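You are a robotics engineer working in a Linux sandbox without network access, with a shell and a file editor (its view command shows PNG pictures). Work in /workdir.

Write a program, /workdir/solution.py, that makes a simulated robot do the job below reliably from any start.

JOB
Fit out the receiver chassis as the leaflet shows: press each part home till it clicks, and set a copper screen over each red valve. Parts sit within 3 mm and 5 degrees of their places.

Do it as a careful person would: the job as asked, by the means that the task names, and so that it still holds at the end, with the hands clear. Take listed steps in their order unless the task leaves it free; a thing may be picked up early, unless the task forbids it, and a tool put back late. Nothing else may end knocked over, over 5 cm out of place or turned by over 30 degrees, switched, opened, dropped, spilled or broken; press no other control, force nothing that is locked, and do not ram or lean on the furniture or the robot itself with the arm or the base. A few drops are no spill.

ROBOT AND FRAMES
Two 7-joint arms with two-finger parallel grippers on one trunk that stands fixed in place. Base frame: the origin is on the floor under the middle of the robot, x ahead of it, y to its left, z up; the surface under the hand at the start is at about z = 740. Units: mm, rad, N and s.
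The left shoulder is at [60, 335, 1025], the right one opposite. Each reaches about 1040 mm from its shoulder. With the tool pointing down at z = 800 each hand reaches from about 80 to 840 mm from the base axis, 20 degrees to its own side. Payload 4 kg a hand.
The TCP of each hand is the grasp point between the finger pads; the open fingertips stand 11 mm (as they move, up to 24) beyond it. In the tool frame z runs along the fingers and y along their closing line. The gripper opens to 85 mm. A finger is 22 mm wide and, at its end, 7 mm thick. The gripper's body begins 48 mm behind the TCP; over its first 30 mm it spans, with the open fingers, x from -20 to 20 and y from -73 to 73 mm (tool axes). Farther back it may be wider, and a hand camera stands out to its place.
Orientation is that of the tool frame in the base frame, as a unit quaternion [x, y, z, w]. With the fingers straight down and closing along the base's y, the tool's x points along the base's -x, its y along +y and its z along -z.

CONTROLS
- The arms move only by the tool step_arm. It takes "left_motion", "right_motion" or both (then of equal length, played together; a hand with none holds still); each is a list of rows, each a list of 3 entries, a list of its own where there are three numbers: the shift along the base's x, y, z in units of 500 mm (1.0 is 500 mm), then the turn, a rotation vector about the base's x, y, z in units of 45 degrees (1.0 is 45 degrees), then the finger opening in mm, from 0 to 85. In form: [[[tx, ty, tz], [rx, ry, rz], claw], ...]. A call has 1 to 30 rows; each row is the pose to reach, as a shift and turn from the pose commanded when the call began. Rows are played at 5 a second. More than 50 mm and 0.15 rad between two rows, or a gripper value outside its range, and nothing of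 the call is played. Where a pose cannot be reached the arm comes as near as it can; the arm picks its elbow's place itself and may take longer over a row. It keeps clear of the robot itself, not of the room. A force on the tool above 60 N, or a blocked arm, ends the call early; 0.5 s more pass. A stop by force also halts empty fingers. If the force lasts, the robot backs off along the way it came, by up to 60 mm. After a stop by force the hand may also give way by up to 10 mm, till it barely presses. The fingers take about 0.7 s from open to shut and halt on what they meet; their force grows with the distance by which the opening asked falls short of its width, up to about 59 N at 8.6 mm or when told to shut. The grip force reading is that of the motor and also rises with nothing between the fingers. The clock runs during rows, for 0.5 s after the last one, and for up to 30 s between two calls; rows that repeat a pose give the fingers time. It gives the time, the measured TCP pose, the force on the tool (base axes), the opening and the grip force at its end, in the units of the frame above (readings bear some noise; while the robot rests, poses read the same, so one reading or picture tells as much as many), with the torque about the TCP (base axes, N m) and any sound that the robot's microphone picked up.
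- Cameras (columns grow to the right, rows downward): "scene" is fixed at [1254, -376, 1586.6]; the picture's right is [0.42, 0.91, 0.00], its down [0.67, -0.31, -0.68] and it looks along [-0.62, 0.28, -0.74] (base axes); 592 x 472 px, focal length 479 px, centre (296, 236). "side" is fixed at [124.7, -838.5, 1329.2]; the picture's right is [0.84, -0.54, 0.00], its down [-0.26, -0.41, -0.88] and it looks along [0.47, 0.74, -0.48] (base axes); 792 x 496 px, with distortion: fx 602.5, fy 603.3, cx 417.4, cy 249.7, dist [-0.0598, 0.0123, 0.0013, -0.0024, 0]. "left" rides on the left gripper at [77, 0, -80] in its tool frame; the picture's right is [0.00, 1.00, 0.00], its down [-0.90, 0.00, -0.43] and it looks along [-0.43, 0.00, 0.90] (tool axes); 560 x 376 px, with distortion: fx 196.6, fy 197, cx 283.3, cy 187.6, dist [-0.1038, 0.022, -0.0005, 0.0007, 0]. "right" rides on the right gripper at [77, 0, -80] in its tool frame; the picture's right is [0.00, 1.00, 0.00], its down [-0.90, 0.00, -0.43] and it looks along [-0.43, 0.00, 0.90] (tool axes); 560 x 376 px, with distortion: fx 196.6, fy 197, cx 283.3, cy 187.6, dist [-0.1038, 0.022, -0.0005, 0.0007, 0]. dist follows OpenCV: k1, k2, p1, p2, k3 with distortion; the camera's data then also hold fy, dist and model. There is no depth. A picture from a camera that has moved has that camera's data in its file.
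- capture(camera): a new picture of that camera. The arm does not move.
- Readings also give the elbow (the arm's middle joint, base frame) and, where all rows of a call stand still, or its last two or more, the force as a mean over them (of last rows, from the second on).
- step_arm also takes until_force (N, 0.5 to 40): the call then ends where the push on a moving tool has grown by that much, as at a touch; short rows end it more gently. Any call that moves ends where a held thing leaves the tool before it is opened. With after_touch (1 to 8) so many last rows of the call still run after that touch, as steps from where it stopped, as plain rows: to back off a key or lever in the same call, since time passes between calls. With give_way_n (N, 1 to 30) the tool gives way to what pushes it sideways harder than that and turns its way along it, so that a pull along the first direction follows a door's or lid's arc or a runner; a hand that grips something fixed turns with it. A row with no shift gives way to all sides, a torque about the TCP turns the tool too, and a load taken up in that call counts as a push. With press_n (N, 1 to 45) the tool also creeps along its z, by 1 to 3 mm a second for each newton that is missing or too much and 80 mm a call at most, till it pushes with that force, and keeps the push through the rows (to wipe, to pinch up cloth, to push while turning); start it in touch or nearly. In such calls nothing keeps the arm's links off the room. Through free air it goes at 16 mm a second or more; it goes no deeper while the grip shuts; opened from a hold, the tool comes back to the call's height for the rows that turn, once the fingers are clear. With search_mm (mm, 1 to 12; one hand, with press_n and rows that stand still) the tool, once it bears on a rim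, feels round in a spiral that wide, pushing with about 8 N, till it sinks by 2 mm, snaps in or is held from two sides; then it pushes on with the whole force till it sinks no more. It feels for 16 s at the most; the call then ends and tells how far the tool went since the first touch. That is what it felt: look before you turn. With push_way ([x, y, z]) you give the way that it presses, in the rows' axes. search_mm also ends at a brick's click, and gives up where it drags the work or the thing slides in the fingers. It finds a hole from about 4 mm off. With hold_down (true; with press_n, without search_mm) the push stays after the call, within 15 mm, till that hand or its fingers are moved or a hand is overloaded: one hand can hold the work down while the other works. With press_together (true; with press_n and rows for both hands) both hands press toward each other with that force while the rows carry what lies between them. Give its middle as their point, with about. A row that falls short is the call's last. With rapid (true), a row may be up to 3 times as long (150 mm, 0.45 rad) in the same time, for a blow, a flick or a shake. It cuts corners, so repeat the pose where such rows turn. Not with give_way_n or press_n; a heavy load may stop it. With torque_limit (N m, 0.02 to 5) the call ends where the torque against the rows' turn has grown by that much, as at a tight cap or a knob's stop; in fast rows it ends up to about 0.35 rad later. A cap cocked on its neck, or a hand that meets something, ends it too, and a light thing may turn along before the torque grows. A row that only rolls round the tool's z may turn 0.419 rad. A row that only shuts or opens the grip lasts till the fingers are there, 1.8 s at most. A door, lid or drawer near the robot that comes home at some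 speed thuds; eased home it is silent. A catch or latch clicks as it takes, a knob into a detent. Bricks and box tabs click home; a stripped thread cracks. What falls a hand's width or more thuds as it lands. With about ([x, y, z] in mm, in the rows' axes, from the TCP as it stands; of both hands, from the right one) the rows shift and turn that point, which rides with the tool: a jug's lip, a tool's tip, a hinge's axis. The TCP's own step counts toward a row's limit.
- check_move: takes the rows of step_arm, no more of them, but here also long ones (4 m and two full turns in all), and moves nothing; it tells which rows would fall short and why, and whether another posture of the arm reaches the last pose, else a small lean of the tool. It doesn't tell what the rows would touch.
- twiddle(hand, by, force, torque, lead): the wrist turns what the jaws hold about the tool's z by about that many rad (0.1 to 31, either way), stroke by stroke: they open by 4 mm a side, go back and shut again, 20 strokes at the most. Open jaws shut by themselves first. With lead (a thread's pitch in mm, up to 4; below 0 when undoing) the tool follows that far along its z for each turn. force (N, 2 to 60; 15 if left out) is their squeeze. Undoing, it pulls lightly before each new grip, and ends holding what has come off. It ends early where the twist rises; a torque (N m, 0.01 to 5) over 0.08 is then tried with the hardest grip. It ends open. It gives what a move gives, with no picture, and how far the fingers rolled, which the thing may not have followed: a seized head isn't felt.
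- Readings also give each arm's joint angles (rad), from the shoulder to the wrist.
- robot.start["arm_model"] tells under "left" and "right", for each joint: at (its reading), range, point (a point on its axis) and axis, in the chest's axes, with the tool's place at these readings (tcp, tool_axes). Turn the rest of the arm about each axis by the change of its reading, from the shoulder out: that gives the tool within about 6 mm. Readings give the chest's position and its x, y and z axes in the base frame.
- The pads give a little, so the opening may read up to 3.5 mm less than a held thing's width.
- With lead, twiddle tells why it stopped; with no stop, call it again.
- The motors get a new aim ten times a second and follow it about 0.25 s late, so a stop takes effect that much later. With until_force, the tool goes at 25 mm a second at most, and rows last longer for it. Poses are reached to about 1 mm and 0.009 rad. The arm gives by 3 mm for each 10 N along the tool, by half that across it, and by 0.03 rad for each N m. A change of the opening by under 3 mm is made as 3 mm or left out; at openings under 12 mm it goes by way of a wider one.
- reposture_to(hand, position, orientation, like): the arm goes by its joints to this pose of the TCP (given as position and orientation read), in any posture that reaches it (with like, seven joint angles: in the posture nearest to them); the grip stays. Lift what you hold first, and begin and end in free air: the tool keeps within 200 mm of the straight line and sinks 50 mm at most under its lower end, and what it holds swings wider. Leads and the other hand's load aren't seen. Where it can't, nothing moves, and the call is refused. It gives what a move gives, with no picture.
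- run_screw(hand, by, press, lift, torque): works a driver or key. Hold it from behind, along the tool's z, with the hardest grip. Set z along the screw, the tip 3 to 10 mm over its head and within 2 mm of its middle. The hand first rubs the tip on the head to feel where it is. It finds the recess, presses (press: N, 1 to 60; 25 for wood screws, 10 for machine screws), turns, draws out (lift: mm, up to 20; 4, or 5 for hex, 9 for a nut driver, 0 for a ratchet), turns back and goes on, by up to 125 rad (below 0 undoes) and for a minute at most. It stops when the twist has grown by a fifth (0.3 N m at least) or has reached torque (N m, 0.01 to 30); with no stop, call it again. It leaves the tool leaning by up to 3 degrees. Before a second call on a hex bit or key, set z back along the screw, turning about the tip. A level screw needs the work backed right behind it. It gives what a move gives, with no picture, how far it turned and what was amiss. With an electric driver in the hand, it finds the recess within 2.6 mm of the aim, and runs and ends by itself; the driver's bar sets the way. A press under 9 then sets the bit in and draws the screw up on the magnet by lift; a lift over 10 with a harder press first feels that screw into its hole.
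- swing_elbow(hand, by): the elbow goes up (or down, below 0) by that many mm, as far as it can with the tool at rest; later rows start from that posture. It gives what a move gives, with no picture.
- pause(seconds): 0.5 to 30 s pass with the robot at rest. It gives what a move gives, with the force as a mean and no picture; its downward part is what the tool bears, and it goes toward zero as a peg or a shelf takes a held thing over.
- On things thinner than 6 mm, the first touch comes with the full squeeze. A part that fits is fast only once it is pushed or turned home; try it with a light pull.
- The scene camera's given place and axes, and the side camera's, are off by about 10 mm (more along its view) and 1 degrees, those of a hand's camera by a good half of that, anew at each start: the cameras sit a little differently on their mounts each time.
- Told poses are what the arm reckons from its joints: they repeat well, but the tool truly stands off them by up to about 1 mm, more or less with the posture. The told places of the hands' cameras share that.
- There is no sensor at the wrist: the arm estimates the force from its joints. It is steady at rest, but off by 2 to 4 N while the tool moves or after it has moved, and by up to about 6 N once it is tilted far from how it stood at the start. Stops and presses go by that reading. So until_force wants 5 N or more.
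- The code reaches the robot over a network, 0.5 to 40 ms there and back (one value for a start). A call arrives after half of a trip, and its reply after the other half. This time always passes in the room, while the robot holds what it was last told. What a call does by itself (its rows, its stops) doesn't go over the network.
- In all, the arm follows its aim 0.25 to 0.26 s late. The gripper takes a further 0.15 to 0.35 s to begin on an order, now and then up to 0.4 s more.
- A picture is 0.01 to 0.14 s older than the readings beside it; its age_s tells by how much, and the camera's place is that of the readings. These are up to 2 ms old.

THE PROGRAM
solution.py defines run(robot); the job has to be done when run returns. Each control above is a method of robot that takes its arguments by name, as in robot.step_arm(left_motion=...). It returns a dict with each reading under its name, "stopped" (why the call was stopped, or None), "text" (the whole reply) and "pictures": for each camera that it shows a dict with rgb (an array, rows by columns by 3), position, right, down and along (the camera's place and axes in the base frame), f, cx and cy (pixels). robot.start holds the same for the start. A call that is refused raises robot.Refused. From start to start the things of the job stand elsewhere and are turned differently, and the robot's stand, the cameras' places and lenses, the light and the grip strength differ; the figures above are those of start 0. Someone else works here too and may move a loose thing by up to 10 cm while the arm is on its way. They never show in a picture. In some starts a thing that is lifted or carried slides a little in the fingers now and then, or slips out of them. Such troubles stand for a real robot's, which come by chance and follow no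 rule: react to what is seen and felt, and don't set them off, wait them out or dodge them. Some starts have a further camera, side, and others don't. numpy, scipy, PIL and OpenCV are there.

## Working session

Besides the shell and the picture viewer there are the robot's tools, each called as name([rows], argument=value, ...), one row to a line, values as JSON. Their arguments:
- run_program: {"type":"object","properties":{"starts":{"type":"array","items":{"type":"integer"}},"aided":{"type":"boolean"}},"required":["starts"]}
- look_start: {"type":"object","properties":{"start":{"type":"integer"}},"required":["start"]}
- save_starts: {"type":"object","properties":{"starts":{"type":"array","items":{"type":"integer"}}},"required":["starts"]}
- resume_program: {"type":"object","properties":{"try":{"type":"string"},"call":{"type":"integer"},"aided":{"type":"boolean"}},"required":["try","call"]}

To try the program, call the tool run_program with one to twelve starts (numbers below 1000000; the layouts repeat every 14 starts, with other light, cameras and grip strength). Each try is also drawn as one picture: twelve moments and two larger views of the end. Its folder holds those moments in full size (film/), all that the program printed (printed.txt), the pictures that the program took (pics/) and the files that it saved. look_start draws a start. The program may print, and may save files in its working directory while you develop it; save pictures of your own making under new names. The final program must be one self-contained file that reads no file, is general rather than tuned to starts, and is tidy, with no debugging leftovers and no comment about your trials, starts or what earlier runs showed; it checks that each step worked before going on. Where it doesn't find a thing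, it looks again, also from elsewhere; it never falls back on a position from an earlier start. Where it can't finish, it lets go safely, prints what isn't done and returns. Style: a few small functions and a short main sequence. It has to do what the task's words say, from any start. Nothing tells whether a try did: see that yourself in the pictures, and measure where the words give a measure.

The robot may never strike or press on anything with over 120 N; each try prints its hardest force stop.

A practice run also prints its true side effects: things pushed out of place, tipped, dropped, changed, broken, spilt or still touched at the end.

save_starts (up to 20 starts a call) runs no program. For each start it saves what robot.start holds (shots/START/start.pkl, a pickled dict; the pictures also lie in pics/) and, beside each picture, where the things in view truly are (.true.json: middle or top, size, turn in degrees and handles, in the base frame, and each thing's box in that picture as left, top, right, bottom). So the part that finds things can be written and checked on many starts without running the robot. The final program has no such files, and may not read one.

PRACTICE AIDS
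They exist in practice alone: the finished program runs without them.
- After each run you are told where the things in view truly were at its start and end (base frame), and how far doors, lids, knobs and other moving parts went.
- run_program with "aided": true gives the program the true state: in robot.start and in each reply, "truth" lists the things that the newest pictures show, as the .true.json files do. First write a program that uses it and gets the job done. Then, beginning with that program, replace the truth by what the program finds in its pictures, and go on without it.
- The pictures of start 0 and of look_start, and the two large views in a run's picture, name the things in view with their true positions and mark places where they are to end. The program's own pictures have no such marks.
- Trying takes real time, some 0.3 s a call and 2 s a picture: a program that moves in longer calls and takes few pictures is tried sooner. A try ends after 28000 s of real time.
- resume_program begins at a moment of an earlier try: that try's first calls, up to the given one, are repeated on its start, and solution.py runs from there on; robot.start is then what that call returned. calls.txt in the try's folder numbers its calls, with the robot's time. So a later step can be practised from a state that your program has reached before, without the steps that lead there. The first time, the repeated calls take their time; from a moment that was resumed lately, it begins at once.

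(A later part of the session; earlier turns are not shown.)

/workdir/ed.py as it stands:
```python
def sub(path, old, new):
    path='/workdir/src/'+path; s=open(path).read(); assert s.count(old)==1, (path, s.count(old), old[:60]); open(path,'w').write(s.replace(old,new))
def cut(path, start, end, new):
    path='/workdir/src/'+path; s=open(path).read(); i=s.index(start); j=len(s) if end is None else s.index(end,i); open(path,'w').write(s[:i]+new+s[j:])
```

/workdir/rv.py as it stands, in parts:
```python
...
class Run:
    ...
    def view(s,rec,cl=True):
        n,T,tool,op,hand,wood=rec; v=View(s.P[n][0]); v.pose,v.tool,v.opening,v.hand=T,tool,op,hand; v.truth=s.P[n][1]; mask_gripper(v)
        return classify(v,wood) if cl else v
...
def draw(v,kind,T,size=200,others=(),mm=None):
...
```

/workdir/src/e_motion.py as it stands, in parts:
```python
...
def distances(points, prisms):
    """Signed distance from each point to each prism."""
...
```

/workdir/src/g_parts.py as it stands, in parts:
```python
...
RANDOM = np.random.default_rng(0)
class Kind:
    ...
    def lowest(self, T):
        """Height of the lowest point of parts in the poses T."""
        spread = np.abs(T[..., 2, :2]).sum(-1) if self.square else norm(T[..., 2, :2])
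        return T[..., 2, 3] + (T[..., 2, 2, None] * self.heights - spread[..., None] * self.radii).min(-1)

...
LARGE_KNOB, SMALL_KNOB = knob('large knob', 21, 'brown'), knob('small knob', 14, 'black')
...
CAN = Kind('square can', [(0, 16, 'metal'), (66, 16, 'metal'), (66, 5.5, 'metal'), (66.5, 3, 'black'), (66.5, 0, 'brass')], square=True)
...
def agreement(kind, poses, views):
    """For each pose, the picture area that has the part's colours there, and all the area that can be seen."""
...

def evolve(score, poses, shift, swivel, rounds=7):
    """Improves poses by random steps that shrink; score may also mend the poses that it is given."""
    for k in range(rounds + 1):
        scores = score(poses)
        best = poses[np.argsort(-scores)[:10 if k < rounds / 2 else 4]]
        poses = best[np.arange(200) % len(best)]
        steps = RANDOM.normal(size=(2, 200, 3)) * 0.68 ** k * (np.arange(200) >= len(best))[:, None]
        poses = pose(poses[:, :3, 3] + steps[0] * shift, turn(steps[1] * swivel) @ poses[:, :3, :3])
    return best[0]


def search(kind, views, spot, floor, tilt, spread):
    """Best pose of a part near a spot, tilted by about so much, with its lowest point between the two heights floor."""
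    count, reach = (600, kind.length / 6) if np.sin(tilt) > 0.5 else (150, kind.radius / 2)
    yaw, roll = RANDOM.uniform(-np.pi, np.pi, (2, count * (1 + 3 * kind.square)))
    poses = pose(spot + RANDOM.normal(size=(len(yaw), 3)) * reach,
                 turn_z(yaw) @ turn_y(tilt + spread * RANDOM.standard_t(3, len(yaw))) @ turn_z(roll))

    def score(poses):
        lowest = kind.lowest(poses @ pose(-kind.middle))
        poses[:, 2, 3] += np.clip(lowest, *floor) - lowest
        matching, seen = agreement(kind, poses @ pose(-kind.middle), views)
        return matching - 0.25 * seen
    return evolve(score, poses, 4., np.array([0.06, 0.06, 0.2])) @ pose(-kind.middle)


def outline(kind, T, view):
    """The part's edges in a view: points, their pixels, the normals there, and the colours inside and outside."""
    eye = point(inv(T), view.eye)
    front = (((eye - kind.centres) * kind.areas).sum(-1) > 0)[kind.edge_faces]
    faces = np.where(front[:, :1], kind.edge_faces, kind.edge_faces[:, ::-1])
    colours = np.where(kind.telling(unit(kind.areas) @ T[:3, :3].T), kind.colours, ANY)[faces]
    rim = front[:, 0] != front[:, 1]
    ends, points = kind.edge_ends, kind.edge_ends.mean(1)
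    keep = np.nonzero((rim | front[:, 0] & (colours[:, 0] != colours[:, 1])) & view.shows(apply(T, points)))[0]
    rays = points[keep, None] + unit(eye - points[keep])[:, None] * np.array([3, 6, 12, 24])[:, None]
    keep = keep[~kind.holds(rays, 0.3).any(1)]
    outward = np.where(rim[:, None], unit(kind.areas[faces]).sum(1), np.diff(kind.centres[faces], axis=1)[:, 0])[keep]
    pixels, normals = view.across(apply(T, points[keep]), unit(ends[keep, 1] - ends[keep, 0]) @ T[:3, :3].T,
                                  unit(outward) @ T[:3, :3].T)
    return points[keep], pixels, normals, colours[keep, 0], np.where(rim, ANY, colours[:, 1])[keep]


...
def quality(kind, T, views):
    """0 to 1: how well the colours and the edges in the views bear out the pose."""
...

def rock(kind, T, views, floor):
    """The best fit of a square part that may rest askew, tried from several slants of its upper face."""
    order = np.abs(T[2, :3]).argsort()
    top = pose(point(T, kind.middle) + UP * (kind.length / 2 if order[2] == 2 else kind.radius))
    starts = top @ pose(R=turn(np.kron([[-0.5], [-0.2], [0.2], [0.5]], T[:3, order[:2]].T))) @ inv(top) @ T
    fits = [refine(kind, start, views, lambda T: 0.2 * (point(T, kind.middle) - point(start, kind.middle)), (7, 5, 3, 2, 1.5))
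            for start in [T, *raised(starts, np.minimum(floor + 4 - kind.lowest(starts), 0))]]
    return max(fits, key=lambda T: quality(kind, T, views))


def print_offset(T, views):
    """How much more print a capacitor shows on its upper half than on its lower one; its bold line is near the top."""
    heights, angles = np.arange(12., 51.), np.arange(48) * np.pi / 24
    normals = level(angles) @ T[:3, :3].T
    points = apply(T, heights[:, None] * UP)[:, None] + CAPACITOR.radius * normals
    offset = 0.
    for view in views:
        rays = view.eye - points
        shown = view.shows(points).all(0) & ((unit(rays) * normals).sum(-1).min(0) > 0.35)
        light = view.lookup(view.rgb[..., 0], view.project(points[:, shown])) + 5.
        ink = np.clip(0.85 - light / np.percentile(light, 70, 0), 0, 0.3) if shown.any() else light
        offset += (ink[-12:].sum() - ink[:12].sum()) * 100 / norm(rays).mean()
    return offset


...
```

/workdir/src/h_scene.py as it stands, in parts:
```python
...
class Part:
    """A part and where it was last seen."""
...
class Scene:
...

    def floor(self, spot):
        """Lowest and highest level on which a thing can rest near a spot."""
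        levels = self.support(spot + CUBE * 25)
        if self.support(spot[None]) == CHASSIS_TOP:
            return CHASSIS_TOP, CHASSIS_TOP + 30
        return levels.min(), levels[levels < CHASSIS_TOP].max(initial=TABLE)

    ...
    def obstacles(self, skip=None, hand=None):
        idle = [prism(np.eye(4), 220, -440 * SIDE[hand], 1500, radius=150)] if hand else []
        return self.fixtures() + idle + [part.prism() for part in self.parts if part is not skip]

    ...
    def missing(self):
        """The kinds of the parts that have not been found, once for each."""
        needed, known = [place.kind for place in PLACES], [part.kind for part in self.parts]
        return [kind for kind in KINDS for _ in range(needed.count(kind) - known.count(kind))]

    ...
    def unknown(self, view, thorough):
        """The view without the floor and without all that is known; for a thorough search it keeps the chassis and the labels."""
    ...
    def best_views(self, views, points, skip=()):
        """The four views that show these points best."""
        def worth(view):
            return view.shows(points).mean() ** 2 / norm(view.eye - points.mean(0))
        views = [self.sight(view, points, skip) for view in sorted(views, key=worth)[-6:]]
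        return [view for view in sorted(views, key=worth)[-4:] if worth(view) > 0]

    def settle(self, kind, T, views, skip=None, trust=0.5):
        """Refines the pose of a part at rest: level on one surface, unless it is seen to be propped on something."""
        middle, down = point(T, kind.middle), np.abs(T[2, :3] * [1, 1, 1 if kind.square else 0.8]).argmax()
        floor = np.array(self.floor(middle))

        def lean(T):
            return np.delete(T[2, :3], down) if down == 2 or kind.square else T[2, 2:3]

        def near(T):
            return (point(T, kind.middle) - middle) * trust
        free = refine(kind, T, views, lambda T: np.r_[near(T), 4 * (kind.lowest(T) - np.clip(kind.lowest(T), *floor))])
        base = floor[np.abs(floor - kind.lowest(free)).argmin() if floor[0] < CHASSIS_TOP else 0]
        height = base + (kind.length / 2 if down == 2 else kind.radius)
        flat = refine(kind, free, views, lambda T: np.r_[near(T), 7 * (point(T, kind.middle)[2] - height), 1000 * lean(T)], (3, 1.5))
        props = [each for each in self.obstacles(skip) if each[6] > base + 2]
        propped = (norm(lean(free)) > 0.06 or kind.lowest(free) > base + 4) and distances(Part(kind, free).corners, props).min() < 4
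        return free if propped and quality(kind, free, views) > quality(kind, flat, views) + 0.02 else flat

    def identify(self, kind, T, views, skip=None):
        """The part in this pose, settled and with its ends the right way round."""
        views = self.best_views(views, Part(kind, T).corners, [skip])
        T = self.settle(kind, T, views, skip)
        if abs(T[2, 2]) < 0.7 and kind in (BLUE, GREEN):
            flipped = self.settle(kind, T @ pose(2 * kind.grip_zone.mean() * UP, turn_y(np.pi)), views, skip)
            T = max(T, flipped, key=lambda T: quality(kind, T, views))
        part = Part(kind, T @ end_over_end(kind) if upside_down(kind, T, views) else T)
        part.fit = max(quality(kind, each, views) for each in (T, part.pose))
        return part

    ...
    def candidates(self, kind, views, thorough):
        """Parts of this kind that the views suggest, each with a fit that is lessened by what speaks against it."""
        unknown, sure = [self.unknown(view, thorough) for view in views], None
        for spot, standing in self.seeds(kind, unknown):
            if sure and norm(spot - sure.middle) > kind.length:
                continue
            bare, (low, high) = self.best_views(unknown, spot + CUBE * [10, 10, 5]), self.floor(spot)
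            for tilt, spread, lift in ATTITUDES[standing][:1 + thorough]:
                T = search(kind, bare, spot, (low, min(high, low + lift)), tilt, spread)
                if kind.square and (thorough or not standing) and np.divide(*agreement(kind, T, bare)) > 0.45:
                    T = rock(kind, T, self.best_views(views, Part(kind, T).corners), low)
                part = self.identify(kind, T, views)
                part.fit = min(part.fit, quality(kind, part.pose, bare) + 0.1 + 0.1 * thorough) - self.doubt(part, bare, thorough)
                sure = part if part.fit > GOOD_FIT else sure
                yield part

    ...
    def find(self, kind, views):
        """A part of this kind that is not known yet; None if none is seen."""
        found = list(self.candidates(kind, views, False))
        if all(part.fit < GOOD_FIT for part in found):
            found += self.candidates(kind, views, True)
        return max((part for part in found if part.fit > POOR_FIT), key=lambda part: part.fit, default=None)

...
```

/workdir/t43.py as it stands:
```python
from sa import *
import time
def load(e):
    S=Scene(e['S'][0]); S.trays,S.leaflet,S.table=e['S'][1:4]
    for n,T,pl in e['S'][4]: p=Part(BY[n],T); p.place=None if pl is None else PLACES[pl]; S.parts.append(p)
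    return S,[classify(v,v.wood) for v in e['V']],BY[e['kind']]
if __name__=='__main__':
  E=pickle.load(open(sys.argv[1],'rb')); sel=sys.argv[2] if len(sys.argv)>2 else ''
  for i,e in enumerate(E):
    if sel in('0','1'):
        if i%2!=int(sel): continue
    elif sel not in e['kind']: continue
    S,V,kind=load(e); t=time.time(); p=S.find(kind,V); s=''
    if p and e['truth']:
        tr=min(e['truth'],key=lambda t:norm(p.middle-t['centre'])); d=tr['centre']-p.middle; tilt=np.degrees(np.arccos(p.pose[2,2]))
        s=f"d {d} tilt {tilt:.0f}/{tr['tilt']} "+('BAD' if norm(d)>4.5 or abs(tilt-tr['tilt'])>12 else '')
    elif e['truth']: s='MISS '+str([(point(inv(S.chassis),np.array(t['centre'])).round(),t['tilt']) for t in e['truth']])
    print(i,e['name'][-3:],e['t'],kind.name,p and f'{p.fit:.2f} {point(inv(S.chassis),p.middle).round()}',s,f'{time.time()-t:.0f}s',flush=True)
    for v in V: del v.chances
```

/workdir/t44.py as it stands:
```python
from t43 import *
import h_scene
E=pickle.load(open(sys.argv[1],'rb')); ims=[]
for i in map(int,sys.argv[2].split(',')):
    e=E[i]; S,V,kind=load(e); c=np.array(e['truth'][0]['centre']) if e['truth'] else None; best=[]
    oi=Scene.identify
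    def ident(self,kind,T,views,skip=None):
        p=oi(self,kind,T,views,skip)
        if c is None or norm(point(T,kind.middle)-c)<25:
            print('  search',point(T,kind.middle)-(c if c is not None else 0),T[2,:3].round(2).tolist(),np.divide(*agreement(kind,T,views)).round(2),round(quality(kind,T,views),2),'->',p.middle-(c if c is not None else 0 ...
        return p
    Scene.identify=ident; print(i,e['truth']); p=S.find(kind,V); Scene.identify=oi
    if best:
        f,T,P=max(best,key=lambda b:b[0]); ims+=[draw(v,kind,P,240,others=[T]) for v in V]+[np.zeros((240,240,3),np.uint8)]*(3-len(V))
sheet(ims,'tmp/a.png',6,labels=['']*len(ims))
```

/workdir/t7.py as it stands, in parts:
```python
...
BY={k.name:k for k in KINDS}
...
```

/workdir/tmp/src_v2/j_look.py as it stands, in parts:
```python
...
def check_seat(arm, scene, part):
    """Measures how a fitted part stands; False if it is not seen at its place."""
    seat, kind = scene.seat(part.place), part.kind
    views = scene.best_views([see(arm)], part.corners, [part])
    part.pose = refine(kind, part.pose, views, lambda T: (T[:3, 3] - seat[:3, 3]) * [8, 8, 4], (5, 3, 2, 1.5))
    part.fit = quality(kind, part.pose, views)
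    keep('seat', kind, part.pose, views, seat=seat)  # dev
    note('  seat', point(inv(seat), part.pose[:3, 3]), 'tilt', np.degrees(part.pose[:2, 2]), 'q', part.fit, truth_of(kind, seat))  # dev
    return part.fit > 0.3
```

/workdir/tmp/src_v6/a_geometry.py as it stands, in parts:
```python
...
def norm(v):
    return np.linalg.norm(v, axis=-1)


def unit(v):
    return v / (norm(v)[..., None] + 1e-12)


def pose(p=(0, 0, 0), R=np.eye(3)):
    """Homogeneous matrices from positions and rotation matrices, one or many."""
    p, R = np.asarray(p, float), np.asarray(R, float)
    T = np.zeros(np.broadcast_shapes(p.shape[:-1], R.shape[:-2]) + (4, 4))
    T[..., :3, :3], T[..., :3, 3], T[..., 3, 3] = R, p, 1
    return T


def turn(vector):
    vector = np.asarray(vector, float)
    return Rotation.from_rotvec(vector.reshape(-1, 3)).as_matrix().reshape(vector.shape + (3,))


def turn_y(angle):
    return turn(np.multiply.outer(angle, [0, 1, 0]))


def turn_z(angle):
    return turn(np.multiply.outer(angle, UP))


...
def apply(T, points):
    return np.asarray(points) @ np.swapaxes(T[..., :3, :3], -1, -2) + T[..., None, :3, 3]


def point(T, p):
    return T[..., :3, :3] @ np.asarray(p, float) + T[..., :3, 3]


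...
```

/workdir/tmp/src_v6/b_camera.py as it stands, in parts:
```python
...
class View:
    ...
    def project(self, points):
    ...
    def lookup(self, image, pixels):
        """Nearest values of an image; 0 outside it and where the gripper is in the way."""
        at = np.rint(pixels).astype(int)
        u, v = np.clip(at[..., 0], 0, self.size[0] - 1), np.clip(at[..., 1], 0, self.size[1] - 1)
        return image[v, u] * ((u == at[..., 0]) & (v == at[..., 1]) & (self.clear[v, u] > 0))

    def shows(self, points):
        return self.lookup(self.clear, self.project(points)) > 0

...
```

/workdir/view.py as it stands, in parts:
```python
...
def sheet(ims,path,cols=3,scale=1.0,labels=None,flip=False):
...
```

```bash
cd /workdir; python - <<'EOF'
from ed import *
sub('g_parts.py',"""    yaw, roll = RANDOM.uniform(-np.pi, np.pi, (2, count * (1 + 3 * kind.square)))
    poses = pose(spot + RANDOM.normal(size=(len(yaw), 3)) * reach,
                 turn_z(yaw) @ turn_y(tilt + spread * RANDOM.standard_t(3, len(yaw))) @ turn_z(roll))
""","""    yaw, roll = RANDOM.uniform(-np.pi, np.pi, (2, count * (1 + 2 * kind.square)))
    poses = pose(spot + RANDOM.normal(size=(len(yaw), 3)) * reach,
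                 turn_z(yaw) @ turn_y(tilt + spread * RANDOM.standard_t(3, len(yaw))) @ turn_z(roll * spread))
""")
sub('h_scene.py',"np.divide(*agreement(kind, T, bare)) > 0.45:","np.divide(*agreement(kind, T, bare)) > 0.5 + 0.15 * standing:")
EOF
export OMP_NUM_THREADS=1 OPENBLAS_NUM_THREADS=1; python t44.py tmp/ev.pkl 25,26,43,11 > tmp/o0.txt & python t44.py tmp/ev.pkl 47,3 | cut -c1-200; wait; cut -c1-200 tmp/o0.txt
```

```text
47 [{'name': 'square filter can', 'centre': [612.0, -105.0, 805.0], 'size': [32.0, 32.0, 68.0], 'yaw': -65.0, 'tilt': 99, 'foot_top_z': [784.0, 826.0]}]
  search [ 0.6 -0.4 14.1] [-0.75, -0.23, -0.62] 0.7 0.62 -> [ 1.1 -1.1 14.3] [-0.77, -0.22, -0.6] 0.61
  search [ 7.2 -5.9 18.4] [-0.6, -0.28, 0.75] 0.56 0.3 -> [ 7.  -5.9 18.4] [0.6, -0.27, -0.75] 0.35
  search [-2.6  1.5 10.5] [-0.66, 0.38, 0.65] 0.6 0.32 -> [-0.7  0.6 -4.9] [1.0, -0.0, -0.01] 0.44
  search [-4.2 -0.8 23.4] [-0.25, 0.33, 0.91] 0.57 0.31 -> [-3.3 -0.3 23.9] [0.25, 0.34, -0.9] 0.51
3 [{'name': 'square filter can', 'centre': [639.0, -72.0, 813.0], 'size': [32.0, 32.0, 68.0], 'yaw': -81.0, 'tilt': 77, 'foot_top_z': [784.0, 843.0]}]
  search [ 0.1 -4.1 17.5] [-0.22, 0.04, 0.98] 0.5 0.2 -> [-0.6 -4.5 18.4] [0.19, 0.05, -0.98] 0.37
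  search [ 0.3 -2.1 -7.1] [-0.99, 0.14, -0.07] 0.65 0.51 -> [ 0.5 -1.8 -7.5] [-0.98, 0.17, -0.09] 0.54
  search [-17.3  -4.6   8.1] [-0.91, -0.02, 0.41] 0.6 0.32 -> [-17.   -5.3 -12.9] [-1.0, 0.0, -0.0] 0.32
  search [-19.6  -1.2   5.1] [-0.89, 0.24, 0.38] 0.59 0.3 -> [-19.8  -0.8   6.2] [0.88, 0.24, -0.4] 0.35
  search [23.5  0.  -4.4] [-0.95, -0.26, 0.19] 0.5 0.33 -> [23.5 -0.7 -4.3] [-0.95, -0.26, 0.16] 0.31
25 [{'name': 'square filter can', 'centre': [609.0, 191.0, 805.0], 'size': [32.0, 32.0, 68.0], 'yaw': -171.0, 'tilt': 90, 'foot_top_z': [784.0, 826.0]}]
  search [ 0.3  0.5 -0.4] [-0.91, 0.4, -0.02] 0.86 0.86 -> [ 0.3  0.7 -0.2] [-0.92, 0.4, 0.01] 0.87
  search [ 2.6  3.1 10.7] [-0.68, -0.18, 0.71] 0.72 0.35 -> [ 3.6  2.8 15.6] [0.7, -0.14, -0.7] 0.51
  search [ 5.9  0.4 11.3] [-0.78, 0.04, -0.62] 0.73 0.56 -> [ 6.4 -3.9 -4.9] [-1.0, -0.0, -0.0] 0.47
  search [-0.5  1.4  1.6] [-0.91, 0.4, 0.11] 0.85 0.73 -> [ 4.3  0.9 -5. ] [-1.0, -0.0, 0.0] 0.58
  search [ 1.1  8.7 20.7] [-0.31, 0.06, 0.95] 0.65 0.31 -> [ 1.1  8.6 20.3] [0.31, 0.05, -0.95] 0.4
26 [{'name': 'square filter can', 'centre': [638.0, -7.0, 809.0], 'size': [32.0, 32.0, 68.0], 'yaw': 93.0, 'tilt': 95, 'foot_top_z': [791.0, 828.0]}]
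  search [-1.9 -7.3 13.2] [0.12, -0.11, 0.99] 0.61 0.24 -> [-1.  -7.1 12.5] [-0.11, -0.13, -0.99] 0.54
  search [0.8 2.4 9.8] [-0.73, 0.21, -0.65] 0.7 0.65 -> [ 0.8  3.  10.7] [-0.76, 0.2, -0.62] 0.65
  search [0.9 0.6 0.1] [-0.99, 0.05, -0.09] 0.75 0.86 -> [0.9 0.7 0.1] [-0.99, 0.05, -0.09] 0.86
  search [-1.1 16.5  1.2] [-0.97, 0.06, 0.23] 0.58 0.57 -> [-1.  15.8  0.7] [0.98, 0.06, -0.18] 0.62
  search [0.  0.1 1. ] [-1.0, -0.01, 0.06] 0.75 0.86 -> [0.8 0.2 0.9] [-1.0, -0.06, 0.06] 0.86
  search [0.3 3.6 6.2] [-0.89, 0.06, 0.45] 0.66 0.6 -> [0.3 3.5 6.2] [0.89, 0.06, -0.45] 0.64
43 [{'name': 'square filter can', 'centre': [595.0, -84.0, 808.0], 'size': [32.0, 32.0, 68.0], 'yaw': 61.0, 'tilt': 87, 'foot_top_z': [784.0, 832.0]}]
  search [-0.1  0.9 -1.6] [-0.88, 0.47, 0.02] 0.79 0.79 -> [-0.2  0.9 -1.6] [-0.88, 0.48, 0.02] 0.79
  search [-14.6  13.    0.5] [-0.9, -0.34, 0.28] 0.57 0.46 -> [-13.4  12.8   1.8] [-0.93, -0.33, 0.17] 0.44
  search [-0.4  0.8 -1.8] [-0.87, 0.48, 0.05] 0.79 0.79 -> [-0.2  0.8 -1.6] [-0.88, 0.48, 0.02] 0.79
  search [-15.7  13.   -0.9] [-0.9, -0.33, 0.3] 0.56 0.47 -> [-15.8  14.    1.4] [-0.93, -0.33, 0.16] 0.44
  search [16.4  8.8 10.2] [-0.0, -0.05, 1.0] 0.59 0.17 -> [15.6  6.7  9.3] [0.0, 0.0, -1.0] 0.33
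  search [11.6  6.  12. ] [-0.69, -0.05, -0.72] 0.62 0.29 -> [10.8  4.7 10.7] [-0.71, -0.02, -0.7] 0.41
11 [{'name': 'square filter can', 'centre': [672.0, 254.0, 761.0], 'size': [32.0, 32.0, 68.0], 'yaw': -95.0, 'tilt': 91, 'foot_top_z': [740.0, 783.0]}]
  search [-0.2 -1.3 -0.1] [-0.93, 0.37, 0.03] 0.74 0.79 -> [-0.4 -1.1  0.3] [-0.92, 0.38, 0.01] 0.78
```

```bash
cd /workdir; cat > t47.py <<'EOF'
from t43 import *
SIDES=np.r_[np.eye(3),-np.eye(3)]
PAIRS=np.array([(a,b) for a in SIDES for b in SIDES if a@b==0 and tuple(a)<tuple(b)])
half=np.array([16,16,33.])
rows=[(a,b,(a+b+t*np.cross(a,b))*half) for a,b in PAIRS for t in (np.linspace(-.8,.8,6) if a[2]==b[2]==0 else (-.6,0,.6))]
A,B,P=(np.array(x) for x in zip(*rows))
def tensor(view,sig):
    logs=cv2.GaussianBlur(np.log(np.float32(view.rgb)+20),(0,0),0.8); logs=logs+1.5*(logs-logs.mean(-1,keepdims=True))
    gx,gy=(cv2.Sobel(logs,-1,*d)/8 for d in ((1,0),(0,1)))
    a,b=(gx*gx-gy*gy).sum(-1),(2*gx*gy).sum(-1); m=np.hypot(a,b); k=1/(m+0.03**2)
    return cv2.GaussianBlur(a*k,(0,0),sig),cv2.GaussianBlur(b*k,(0,0),sig)
def support(poses,views,ts):
    R=np.swapaxes(poses[:,:3,:3],1,2); pts=apply(poses,P); a,b=A@R,B@R; d=np.cross(A,B)@R; tot=cnt=0
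    for v,(ta,tb) in zip(views,ts):
        ray=v.eye-pts; px=v.project(pts); t=unit(v.project(pts+d)-px)
        vis=(np.maximum((a*ray).sum(-1),(b*ray).sum(-1))>0)*v.lookup(v.clear,px)
        s=-(v.lookup(ta,px)*(t[...,0]**2-t[...,1]**2)+v.lookup(tb,px)*2*t[...,0]*t[...,1])
        tot=tot+(s*vis).sum(1); cnt=cnt+vis.sum(1)
    return tot/(cnt+10)
def ev(score,poses,n=600,rounds=10):
    for k in range(rounds+1):
        s=score(poses,k); best=poses[np.argsort(-s)[:int(60*.7**k)+1]]; poses=best[np.arange(n)%len(best)]
        st=RANDOM.normal(size=(2,n,3))*.8**k*(np.arange(n)>=len(best))[:,None]
        poses=pose(poses[:,:3,3]+st[0]*3.5,turn(st[1]*.13)@poses[:,:3,:3])
    return best[0],s.max()
E=pickle.load(open(sys.argv[1],'rb')); ims=[]; kind=CAN
for i in map(int,sys.argv[2].split(',')):
    e=E[i]; S,V,kind=load(e); c=np.array(e['truth'][0]['centre'],float); U=[S.unknown(v,True) for v in V]; t0=time.time(); line=[]
    seeds=[s for s in S.seeds(kind,U) if norm((s[0]-c)[:2])<25][:2]
    for spot,st in seeds*2:
        bare=S.best_views(U,spot+CUBE*[10,10,5]); views=S.best_views(V,spot+CUBE*[10,10,5]); floor=S.floor(spot); floor=floor[0],min(floor[1],floor[0]+12); n=5000
        TS=[[tensor(v,s) for v in views] for s in (2.5,1.2)]
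        yaw,roll=RANDOM.uniform(-np.pi,np.pi,(2,n)); tilt=np.where(np.arange(n)%5,np.pi/2,0)+.15*RANDOM.standard_t(3,n)
        poses=pose(spot+RANDOM.normal(size=(n,3))*[11,11,0]-UP*RANDOM.uniform(5,30,(n,1)),turn_z(yaw)@turn_y(tilt)@turn_z(roll))
        def score(poses,k):
            low=kind.lowest(poses@pose(-kind.middle)); poses[:,2,3]+=np.clip(low,*floor)-low
            m,s=agreement(kind,poses@pose(-kind.middle),bare)
            return m/s*(support(poses,views,TS[k>3])+.1)
        T,s=ev(score,poses); T=T@pose(-kind.middle); p=S.identify(kind,T,V)
        line.append(f'[s{s:.2f} d{norm(point(T,kind.middle)-c):.0f} q{p.fit:.2f} d{norm(p.middle-c):.0f}]')
    print(i,*line,f'{(time.time()-t0)/len(line):.1f}s',flush=True)
EOF
export OMP_NUM_THREADS=1 OPENBLAS_NUM_THREADS=1; python t47.py tmp/ev.pkl 25,26,43,11 > tmp/o0.txt & python t47.py tmp/ev.pkl 47,3,27,42 | cut -c1-200; wait; cut -c1-200 tmp/o0.txt
```

```text
47 [s0.62 d2 q0.85 d2] [s0.62 d2 q0.84 d1] [s0.62 d2 q0.84 d1] [s0.62 d2 q0.84 d2] 4.0s
3 [s0.41 d2 q0.70 d2] [s0.43 d3 q0.71 d2] [s0.42 d2 q0.70 d1] [s0.43 d2 q0.71 d2] 2.9s
27 [s0.55 d1 q0.83 d1] [s0.55 d1 q0.79 d1] [s0.56 d1 q0.80 d1] [s0.56 d1 q0.80 d1] 4.6s
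42 [s0.56 d1 q0.82 d2] [s0.55 d3 q0.77 d2] [s0.56 d2 q0.82 d2] [s0.56 d2 q0.78 d2] 4.2s
25 [s0.67 d1 q0.87 d1] [s0.67 d1 q0.87 d1] [s0.67 d1 q0.87 d1] [s0.67 d0 q0.59 d7] 3.4s
26 [s0.58 d1 q0.87 d1] [s0.59 d1 q0.87 d1] [s0.58 d2 q0.87 d1] [s0.58 d1 q0.86 d1] 4.6s
43 [s0.53 d2 q0.79 d2] [s0.53 d2 q0.79 d2] [s0.53 d2 q0.79 d2] [s0.53 d1 q0.79 d2] 4.6s
11 [s0.44 d8 q0.65 d9] [s0.46 d8 q0.68 d9] [s0.47 d8 q0.68 d8] [s0.45 d8 q0.77 d1] 3.7s
```

```bash
cd /workdir; python - <<'EOF'
from ed import *
cut('g_parts.py','def rock(kind','def print_offset','')
cut('g_parts.py','def evolve(score','def outline(','''def evolve(score, poses, shift, swivel, rounds=7, count=200, shrink=0.68):
    """Improves poses by random steps that shrink; score may also mend the poses that it is given."""
    for k in range(rounds + 1):
        scores = score(poses)
        best = poses[np.argsort(-scores)[:int(count / 15 * 0.7 ** k) + 3]]
        poses = best[np.arange(count) % len(best)]
        steps = RANDOM.normal(size=(2, count, 3)) * shrink ** k * (np.arange(count) >= len(best))[:, None]
        poses = pose(poses[:, :3, 3] + steps[0] * shift, turn(steps[1] * swivel) @ poses[:, :3, :3])
    return best[0]


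def set_down(kind, poses, floor):
    """Moves poses of a part's middle so that its lowest point lies between two heights; gives the part's poses."""
    lowest = kind.lowest(poses @ pose(-kind.middle))
    poses[:, 2, 3] += np.clip(lowest, *floor) - lowest
    return poses @ pose(-kind.middle)


def search(kind, views, spot, floor, tilt, spread):
    """Best pose of a part near a spot by its colours, tilted by about so much, with its lowest point between the heights floor."""
    count, reach = (600, kind.length / 6) if np.sin(tilt) > 0.5 else (150, kind.radius / 2)
    poses = pose(spot + RANDOM.normal(size=(count, 3)) * reach,
                 turn_z(RANDOM.uniform(-np.pi, np.pi, count)) @ turn_y(tilt + spread * RANDOM.standard_t(3, count)))

    def score(poses):
        matching, seen = agreement(kind, set_down(kind, poses, floor), views)
        return matching - 0.25 * seen
    return evolve(score, poses, 4., np.array([0.06, 0.06, 0.2])) @ pose(-kind.middle)


def grain(view):
    """For each pixel, the way that edges run there: a complex number of twice their angle, at most 1 in size."""
    logs = cv2.GaussianBlur(np.log(np.float32(view.rgb) + 20), (0, 0), 0.8)
    logs += 1.5 * (logs - logs.mean(-1, keepdims=True))
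    square = ((cv2.Sobel(logs, -1, 0, 1) - 1j * cv2.Sobel(logs, -1, 1, 0)) ** 2).sum(-1)
    square /= np.abs(square) + 0.06
    return cv2.GaussianBlur(square.real, (0, 0), 1.8) + 1j * cv2.GaussianBlur(square.imag, (0, 0), 1.8)


def search_can(views, spot, floor, count=4000):
    """Best pose of a can near a spot by its colour and its straight edges, however it may lie."""
    faces = np.r_[np.eye(3), -np.eye(3)]
    a, b, along = (np.array(each) for each in zip(*[(a, b, t * np.cross(a, b)) for a in faces for b in faces if a @ b == 0
                                                    for t in ((0.15, 0.5, 0.8) if a[2] == b[2] else (0.5,))]))
    grains = [grain(view) for view in views]

    def score(poses):
        matching, seen = agreement(CAN, set_down(CAN, poses, floor), views)
        points, support, sought = apply(poses, (a + b + along) * [CAN.radius, CAN.radius, CAN.length / 2]), 0, 10
        for view, image in zip(views, grains):
            eye, pixels = point(inv(poses), view.eye)[:, None] - (a + b) * [CAN.radius, CAN.radius, CAN.length / 2], view.project(points)
            shown = (np.maximum((eye * a).sum(-1), (eye * b).sum(-1)) > 0) * view.lookup(view.clear, pixels)
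            way = unit(view.project(points + along @ np.swapaxes(poses[:, :3, :3], 1, 2)) - pixels) @ [1, -1j]
            support, sought = support + (shown * view.lookup(image, pixels) * way ** 2).real.sum(1), sought + shown.sum(1)
        return matching / seen * (support / sought + 0.1)
    yaw, roll = RANDOM.uniform(-np.pi, np.pi, (2, count))
    tilt = np.pi / 2 * (np.arange(count) % 5 > 0) + 0.15 * RANDOM.standard_t(3, count)
    poses = pose(spot + RANDOM.normal(size=(count, 3)) * [11, 11, 7] - 20 * UP, turn_z(yaw) @ turn_y(tilt) @ turn_z(roll))
    return evolve(score, poses, 3.5, 0.13, 10, 600, 0.8) @ pose(-CAN.middle)


''')
sub('h_scene.py',"""                T = search(kind, bare, spot, (low, min(high, low + lift)), tilt, spread)
                if kind.square and (thorough or not standing) and np.divide(*agreement(kind, T, bare)) > 0.5 + 0.15 * standing:
                    T = rock(kind, T, self.best_views(views, Part(kind, T).corners), low)
""","""                T = search(kind, bare, spot, (low, min(high, low + lift)), tilt, spread)
                if kind is CAN and thorough and np.divide(*agreement(kind, T, bare)) > 0.45:
                    T = search_can(bare, point(T, kind.middle) + 16 * UP, (low, min(high, low + lift)))
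""")
sub('h_scene.py',"""    def floor(self, spot):
        \"\"\"Lowest and highest level on which a thing can rest near a spot.\"\"\"
        levels = self.support(spot + CUBE * 25)
""","""    def floor(self, spot, reach=25):
        \"\"\"Lowest and highest level on which a thing can rest near a spot.\"\"\"
        levels = self.support(spot + CUBE * reach)
""")
sub('h_scene.py',"""        base = floor[np.abs(floor - kind.lowest(free)).argmin() if floor[0] < CHASSIS_TOP else 0]
""","""        levels = np.array(self.floor(point(free, kind.middle), 8))
        base = levels[np.abs(levels - kind.lowest(free)).argmin() if levels[0] < CHASSIS_TOP else 0]
""")
cut('h_scene.py',"""        props = [each for each in self.obstacles(skip)""","""    def identify(""","""        if norm(lean(free)) < 0.06 and kind.lowest(free) < base + 4:
            return flat
        propped = distances(Part(kind, free).corners, [each for each in self.obstacles(skip) if each[6] > base + 2]).min() < 4
        return free if quality(kind, free, views) > quality(kind, flat, views) + (0.02 if propped else 0.15) else flat

""")
sub('h_scene.py',"""        part.fit = max(quality(kind, each, views) for each in (T, part.pose))
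""","""        part.fit = quality(kind, part.pose, views)
""")
EOF
export OMP_NUM_THREADS=1 OPENBLAS_NUM_THREADS=1; python t43.py tmp/ev.pkl can > tmp/o0.txt & python t43.py tmp/ev.pkl knob; python t44.py tmp/ev.pkl 9,36,37,38 | cut -c1-200; wait; cat tmp/o0.txt
```

```text
0 129 166 large knob 0.74 [-71.  59.  20.] d [-0.   1.3  0.5] tilt 18/29  6s
7 131 154 large knob 0.74 [-84. 102.  11.] d [-0.2 -0.  -0. ] tilt 0/0  8s
8 131 239 small knob 0.92 [-57. 342. -25.] d [-0.6 -0.1  0. ] tilt 0/0  2s
9 131 324 small knob 0.52 [ -78. -199.  -22.] d [ 0.  -2.  -9.4] tilt 139/166 BAD 12s
20 132 155 large knob 0.85 [ 31. 213. -25.] d [-0.8  0.3  0. ] tilt 0/0  1s
21 132 221 small knob None MISS [(array([-276.,  -64., -773.]), 0)] 11s
36 133 150 large knob 0.77 [-47. 252. -25.] d [ 0.3 -1.1  4. ] tilt 180/160 BAD 1s
37 133 362 small knob 0.55 [-173.  195.  -30.] d [92.9 10.2 -0. ] tilt 90/143 BAD 14s
38 133 526 small knob 0.67 [-25. 192. -30.] d [ 0.4 -0.4 -0. ] tilt 90/90  6s
9 [{'name': 'small knob', 'centre': [565.0, -151.0, 753.0], 'size': [28.0, 28.0, 22.0], 'yaw': -118.0, 'tilt': 166, 'foot_top_z': [737.0, 768.0]}]
  search [-4.5  3.4 12.6] [0.87, -0.12, 0.48] 0.78 0.43 -> [-2.3  0.5  1.1] [0.99, -0.15, -0.0] 0.34
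  search [-1.1  4.4  7.2] [-0.82, -0.18, -0.55] 0.77 0.39 -> [-2.2  0.7  1. ] [-0.98, -0.21, -0.0] 0.52
  search [-1.2  3.4 12.8] [0.8, -0.12, 0.59] 0.74 0.41 -> [1.  0.2 1.1] [0.98, -0.18, 0.0] 0.51
  search [0.9 3.2 8.8] [0.53, 0.03, -0.85] 0.8 0.63 -> [ 1.1  0.7 -1.9] [0.0, -0.0, -1.0] 0.6
  search [0.3 5.8 9.6] [-0.7, -0.15, -0.7] 0.79 0.45 -> [1.9 0.8 1. ] [-0.98, -0.22, -0.0] 0.53
  search [-2.9  4.5  8.9] [-0.56, 0.0, -0.83] 0.77 0.35 -> [ 0.7  0.4 -1.9] [-0.0, 0.0, -1.0] 0.61
36 [{'name': 'large knob', 'centre': [595.0, 201.0, 763.0], 'size': [42.0, 42.0, 22.0], 'yaw': 130.0, 'tilt': 160, 'foot_top_z': [742.0, 783.0]}]
  search [4.8 0.7 7.4] [-0.65, -0.2, 0.73] 0.7 0.35 -> [ 4.  -1.1  6. ] [-0.95, -0.3, 0.01] 0.53
  search [-3.2  1.5 -2.6] [-0.09, 0.13, -0.99] 0.93 0.63 -> [-0.3  0.9 -4. ] [-0.0, -0.0, -1.0] 0.84
37 [{'name': 'small knob', 'centre': [562.0, 155.0, 754.0], 'size': [28.0, 28.0, 22.0], 'yaw': 71.0, 'tilt': 143, 'foot_top_z': [735.0, 773.0]}]
  search [  7.5 -12.5   8.7] [-0.96, -0.18, -0.19] 0.7 0.32 -> [  6.8 -12.9   0. ] [-0.98, -0.18, 0.0] 0.32
  search [  8.  -11.9  11.4] [0.89, 0.14, 0.43] 0.53 0.32 -> [  8.4 -11.    0.1] [0.99, 0.15, -0.0] 0.33
  search [  9.1 -13.9   8.8] [-0.97, -0.06, -0.25] 0.65 0.36 -> [  8.6 -14.3   0. ] [-1.0, -0.06, 0.0] 0.3
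  search [  7.3 -13.3   6.5] [-0.33, -0.02, -0.94] 0.7 0.33 -> [  5.9 -13.9  -3. ] [0.0, -0.0, -1.0] 0.4
  search [ 4.5 -9.5  8.6] [0.71, 0.11, -0.7] 0.73 0.32 -> [  2.2 -10.3   8.6] [0.71, 0.11, -0.7] 0.47
  search [ 4.7 -9.9  6.4] [-0.26, -0.1, -0.96] 0.79 0.28 -> [ 1.4 -9.2  6.4] [-0.27, -0.1, -0.96] 0.51
38 [{'name': 'small knob', 'centre': [617.0, 141.0, 754.0], 'size': [28.0, 28.0, 22.0], 'yaw': 0.0, 'tilt': 90, 'foot_top_z': [737.0, 771.0]}]
  search [-2.5 -1.4  8.6] [-0.73, -0.0, -0.69] 0.8 0.59 -> [ 1.  -2.1  0. ] [-1.0, 0.02, -0.0] 0.67
  search [-0.7 -3.6  6.7] [0.36, -0.13, -0.93] 0.82 0.56 -> [-0.3 -4.  -1. ] [0.38, -0.13, -0.92] 0.69
  search [-3.7 -3.3  8.7] [-0.77, -0.07, -0.63] 0.82 0.54 -> [-1.4 -3.7  0. ] [-0.99, -0.11, -0.0] 0.59
  search [ 0.2 -2.1  8.5] [0.69, 0.0, -0.73] 0.82 0.58 -> [-1.4 -1.8  8.5] [0.69, -0.01, -0.73] 0.64
  search [-2.  -5.2 11.8] [0.74, 0.01, 0.67] 0.74 0.42 -> [ 0.1 -4.5  0.1] [1.0, -0.02, 0.0] 0.68
  search [-2.   0.1  6.2] [0.14, 0.19, -0.97] 0.84 0.54 -> [-0.3 -1.1 -3. ] [-0.0, 0.0, -1.0] 0.67
3 129 1040 square can 0.58 [-52. -71.  27.] d [-0.8  0.2  2.1] tilt 98/77 BAD 45s
11 131 946 square can 0.58 [ 27. 198. -18.] d [ 2.4  6.  -4.8] tilt 90/91 BAD 60s
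25 132 1202 square can 0.73 [-33. 142.  21.] d [-0.3 -0.7  0.1] tilt 90/90  21s
26 132 1329 square can 0.73 [ -3. -57.  26.] d [-0.8 -0.2 -0.9] tilt 87/95  29s
27 132 1523 square can 0.70 [ -2. -91.  37.] d [0.1 0.5 0.3] tilt 161/159  29s
42 133 1522 square can 0.72 [  -4. -106.   43.] d [-0.9  0.9 -0.6] tilt 0/0  28s
43 133 1663 square can 0.66 [-47. -33.  22.] d [-0.2 -0.6  1.5] tilt 91/87  40s
47 133 3255 square can 0.71 [-29. -55.  20.] d [-1.2  0.4  0.9] tilt 96/99  23s
```

View /workdir/tmp/a.png

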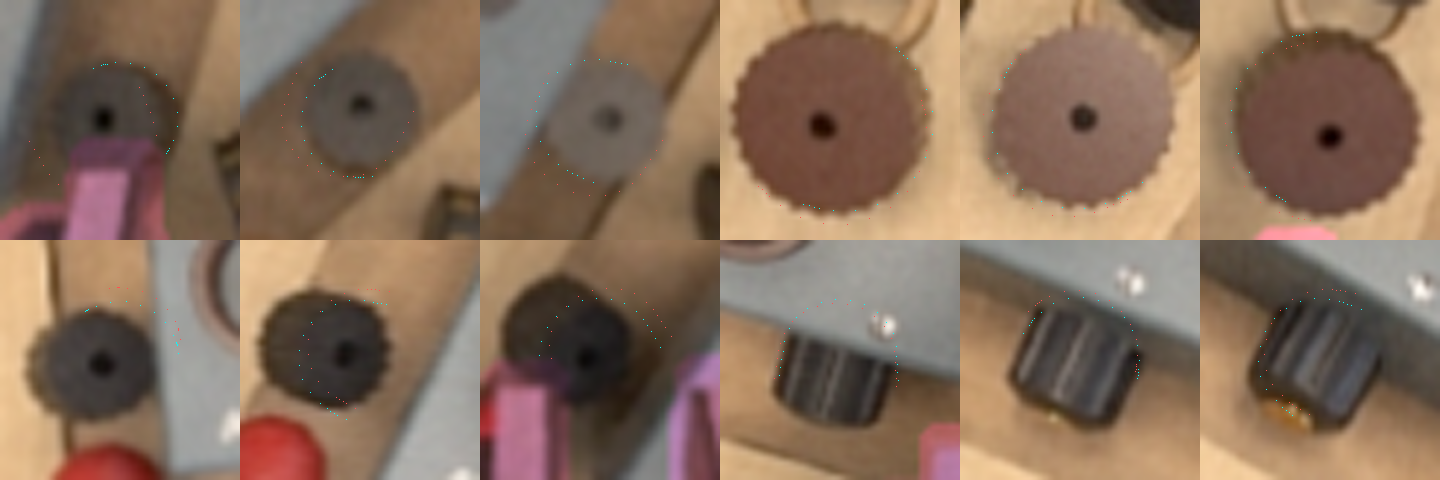

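```bash
cd /workdir; cat t8.py | head -40; cat > t48.py <<'EOF'
from t43 import *
E=pickle.load(open('tmp/ev.pkl','rb')); ims=[]; lab=[]
for i in map(int,sys.argv[1].split(',')):
    e=E[i]; S,V,kind=load(e); S.parts+=filter(None,[S.find(kind,V)]); out=[]
    for k in [BY[n] for n in sys.argv[2].split(',')]:
        t=time.time(); p=S.find(k,V)
        if p: out.append(f'{k.name} {p.fit:.2f} {point(inv(S.chassis),p.middle).round()} z{p.pose[2,2]:.1f}'); ims+=[draw(v,k,p.pose,160) for v in sorted(V,key=lambda v:-v.shows(p.corners).mean())[:2]]; lab+=[f'{i} {k.name}']*2
    print(i,[k.name for k in S.missing()],*out,flush=True)
    for v in V: del v.chances
if ims: sheet(ims,sys.argv[3],8,labels=lab)
EOF
export OMP_NUM_THREADS=1 OPENBLAS_NUM_THREADS=1; timeout 560 python t48.py 0,1,2,7,8,10,20,22,37,14 "square can,small knob,clear valve" tmp/a.png > tmp/o0.txt & timeout 560 python t48.py 23,24,31,32,36,39,41,45,17,19 "square can,small knob,clear valve" tmp/b.png; wait; cat tmp/o0.txt
```

```text
from t7 import *
from h_scene import *
ORDER=[RED,RED,GREEN,BLUE,CAPACITOR,CAPACITOR,GOLD,SCREEN,SCREEN,CAN,CAN,CLEAR,CLEAR,LARGE_KNOB,SMALL_KNOB,SMALL_KNOB,LAMP,FUSE]
def one(k):
    V,C,truth=prep(k); t0=time.time(); S=Scene(C); S.chart(V); t1=time.time(); msg=''; R=[]
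    for kind in ORDER:
        p=S.find(kind,V)
        if p is None: msg+=f' [no {kind.name}]'; continue
        S.parts.append(p)
        ts=[t for t in truth if NAMES.get(t['name'],t['name'])==kind.name]; e=np.zeros(3); dt=0
        if ts:
            t=min(ts,key=lambda t:norm(t['centre']-p.middle)); e=p.middle-t['centre']; tilt=np.degrees(np.arccos(p.pose[2,2])); dt=abs(tilt-t['tilt'])
            if kind in(SCREEN,CAPACITOR): dt=min(dt,abs(180-tilt-t['tilt']))
            if norm(e)>3.5 or dt>6: msg+=f' [{kind.name} {norm(e):.0f}mm {dt:.0f}deg q{p.fit:.2f}]'
        R.append((kind.name,p.pose,e,dt,p.fit,draw(S.best_views(V,p.corners,[p])[-1],kind,p.pose)))
    M=mosaic(V,C,744,res=2.); 
    def px(P): L=apply(inv(C),P); return np.c_[(700-L[:,1])/2,(420-L[:,0])/2].round().astype(np.int32)
    cv2.polylines(M,[px(np.c_[S.table[:,0],np.full(len(S.table),740)])],True,(0,255,0))
    for side,T in S.trays.items():
        cv2.polylines(M,[px(apply(T,np.array([[1,1,0],[1,-1,0],[-1,-1,0],[-1,1,0]])*[150,110,0]))],True,(255,0,0))
        for x,y,r in TRAY_RINGS[side]: cv2.circle(M,tuple(map(int,px(apply(T,[[x,y,0]]))[0])),r//2,(255,0,0))
    if S.leaflet is not None: cv2.polylines(M,[px(apply(S.leaflet,[[0,210,0],[0,-210,0]]))],True,(255,0,255))
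    print(k,f'{t1-t0:.0f}s {time.time()-t1:.0f}s',msg,flush=True)
    return k,R,M,(S.chassis,S.trays,S.leaflet,S.table)
if __name__=='__main__':
    from multiprocessing import Pool; import collections
    ks=[int(a) for a in sys.argv[1:]] or KS
    with Pool(2) as P: A=P.map(one,ks,1)
    pickle.dump(A,open('tmp/fits.pkl','wb'))
    sheet([a[2] for a in A[:12]],'tmp/b.png',3,labels=ks)
    E=collections.defaultdict(list)
    for a in A:
        for r in a[1]: E[r[0]].append(r)
    out=[]
    for n,l in E.items():
        e=np.array([[norm(r[2]),r[2][2],r[2]@r[1][:3,2],r[3],r[4]] for r in l]); print(f'{n:14s}',len(l),'err,z,axial,tilt,q',np.median(e,0),'minq',e[:,4].min().round(2))
        l.sort(key=lambda r:r[4]); out+=[r[5] for r in (l*9)[:6]+(l*2)[-2:]]
    sheet(out,'tmp/a.png',16,labels=['']*200)
23 ['gold valve'] small knob 0.57 [  69. -507.  -30.] z-0.0
24 ['gold valve'] square can 0.51 [  42. -478.   -8.] z0.5 small knob 0.60 [  69. -507.  -30.] z-0.0
31 ['gold valve', 'square can'] square can 0.70 [-23. -92.  24.] z0.2
32 ['gold valve']
36 [] square can 0.63 [-31. -32.  40.] z-0.5 small knob 0.63 [-173.  197.  -30.] z0.0
39 [] square can 0.70 [ 38. -86.  43.] z-0.6
41 []
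45 ['square can'] small knob 0.66 [-57. 189. -30.] z0.0
0 []
1 []
2 []
7 []
8 []
10 []
20 []
22 []
```

```bash
cd /workdir; cat > t49.py <<'EOF'
from t43 import *
import g_parts,h_scene
E=pickle.load(open('tmp/ev.pkl','rb')); ims=[]; lab=[]
oe=g_parts.evolve; last=[0]
def ev(score,poses,*a,**k):
    T=oe(score,poses,*a,**k); last[0]=score(T[None].copy())[0]; return T
g_parts.evolve=ev
for i in map(int,sys.argv[1].split(',')):
    e=E[i]; S,V,kind=load(e); U=[S.unknown(v,True) for v in V]; out=[]; best=[]
    for spot,st in [s for s in S.seeds(CAN,U) if not s[1]][:4]:
        bare=S.best_views(U,spot+CUBE*[10,10,5]); lo,hi=S.floor(spot); T=search_can(bare,spot,(lo,min(hi,lo+12))); p=S.identify(CAN,T,V)
        d=norm(p.middle-e['truth'][0]['centre']) if kind is CAN else 999
        out.append(f"[{'*' if d<12 else ''}s{last[0]:.2f} q{p.fit:.2f} d{d:.0f}]"); best.append((p.fit*(d>12),p))
    print(i,*out,flush=True); p=max(best,key=lambda b:b[0])[1]; ims+=[draw(v,CAN,p.pose,200) for v in V[:2]]; lab+=[str(i)]*2
    if i==36: ims+=[draw(v,SMALL_KNOB,pose(point(S.chassis,[-173,197,-41])),200) for v in V]; lab+=['knob']*3
sheet(ims,sys.argv[2],8,labels=lab)
EOF
export OMP_NUM_THREADS=1 OPENBLAS_NUM_THREADS=1; timeout 560 python t49.py 36,39,24,41,43,42,47 tmp/a.png > tmp/o0.txt & timeout 560 python t49.py 3,11,25,26,27,0,7 tmp/b.png; wait; cat tmp/o0.txt
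```

```text
3 [*s0.34 q0.68 d1] [s0.31 q0.10 d394] [s0.71 q0.07 d251] [s0.27 q0.44 d99]
11 [*s0.43 q0.67 d7] [s0.28 q0.05 d177] [s0.49 q0.76 d270] [s0.31 q0.03 d129]
25 [*s0.56 q0.87 d0] [s0.47 q0.00 d188] [s0.34 q0.43 d225] [s0.64 q0.00 d65]
26 [*s0.52 q0.87 d1] [*s0.52 q0.87 d1] [s0.48 q0.01 d223] [s0.57 q0.01 d228]
27 [*s0.48 q0.83 d1] [s0.34 q0.42 d274] [*s0.45 q0.83 d1] [s0.23 q0.03 d145]
0 [s0.41 q0.07 d999] [s0.39 q0.16 d999] [s0.36 q0.18 d999] [s0.68 q0.03 d999]
7 [s0.28 q0.16 d999] [s0.28 q0.66 d999] [s0.12 q0.22 d999] [s0.12 q0.14 d999]
36 [s0.27 q0.09 d999] [s0.28 q0.54 d999] [s0.75 q0.00 d999] [s0.53 q0.77 d999]
39 [s0.25 q0.14 d999] [s0.34 q0.50 d999] [s0.04 q0.04 d999] [s0.52 q0.00 d999]
24 [s0.54 q0.00 d999] [s0.48 q0.55 d999] [s0.28 q0.09 d999] [s0.52 q0.25 d999]
41 [s0.35 q0.39 d999] [s0.73 q0.11 d999] [s0.42 q0.00 d999] [s0.35 q0.22 d999]
43 [*s0.45 q0.80 d2] [*s0.45 q0.79 d2] [s0.40 q0.22 d288] [s0.50 q0.11 d160]
42 [*s0.46 q0.77 d3] [s0.16 q0.30 d81] [s0.26 q0.12 d140] [s0.18 q0.00 d282]
47 [*s0.53 q0.84 d1] [s0.24 q0.33 d89] [s0.40 q0.00 d303] [s0.36 q0.47 d240]
```

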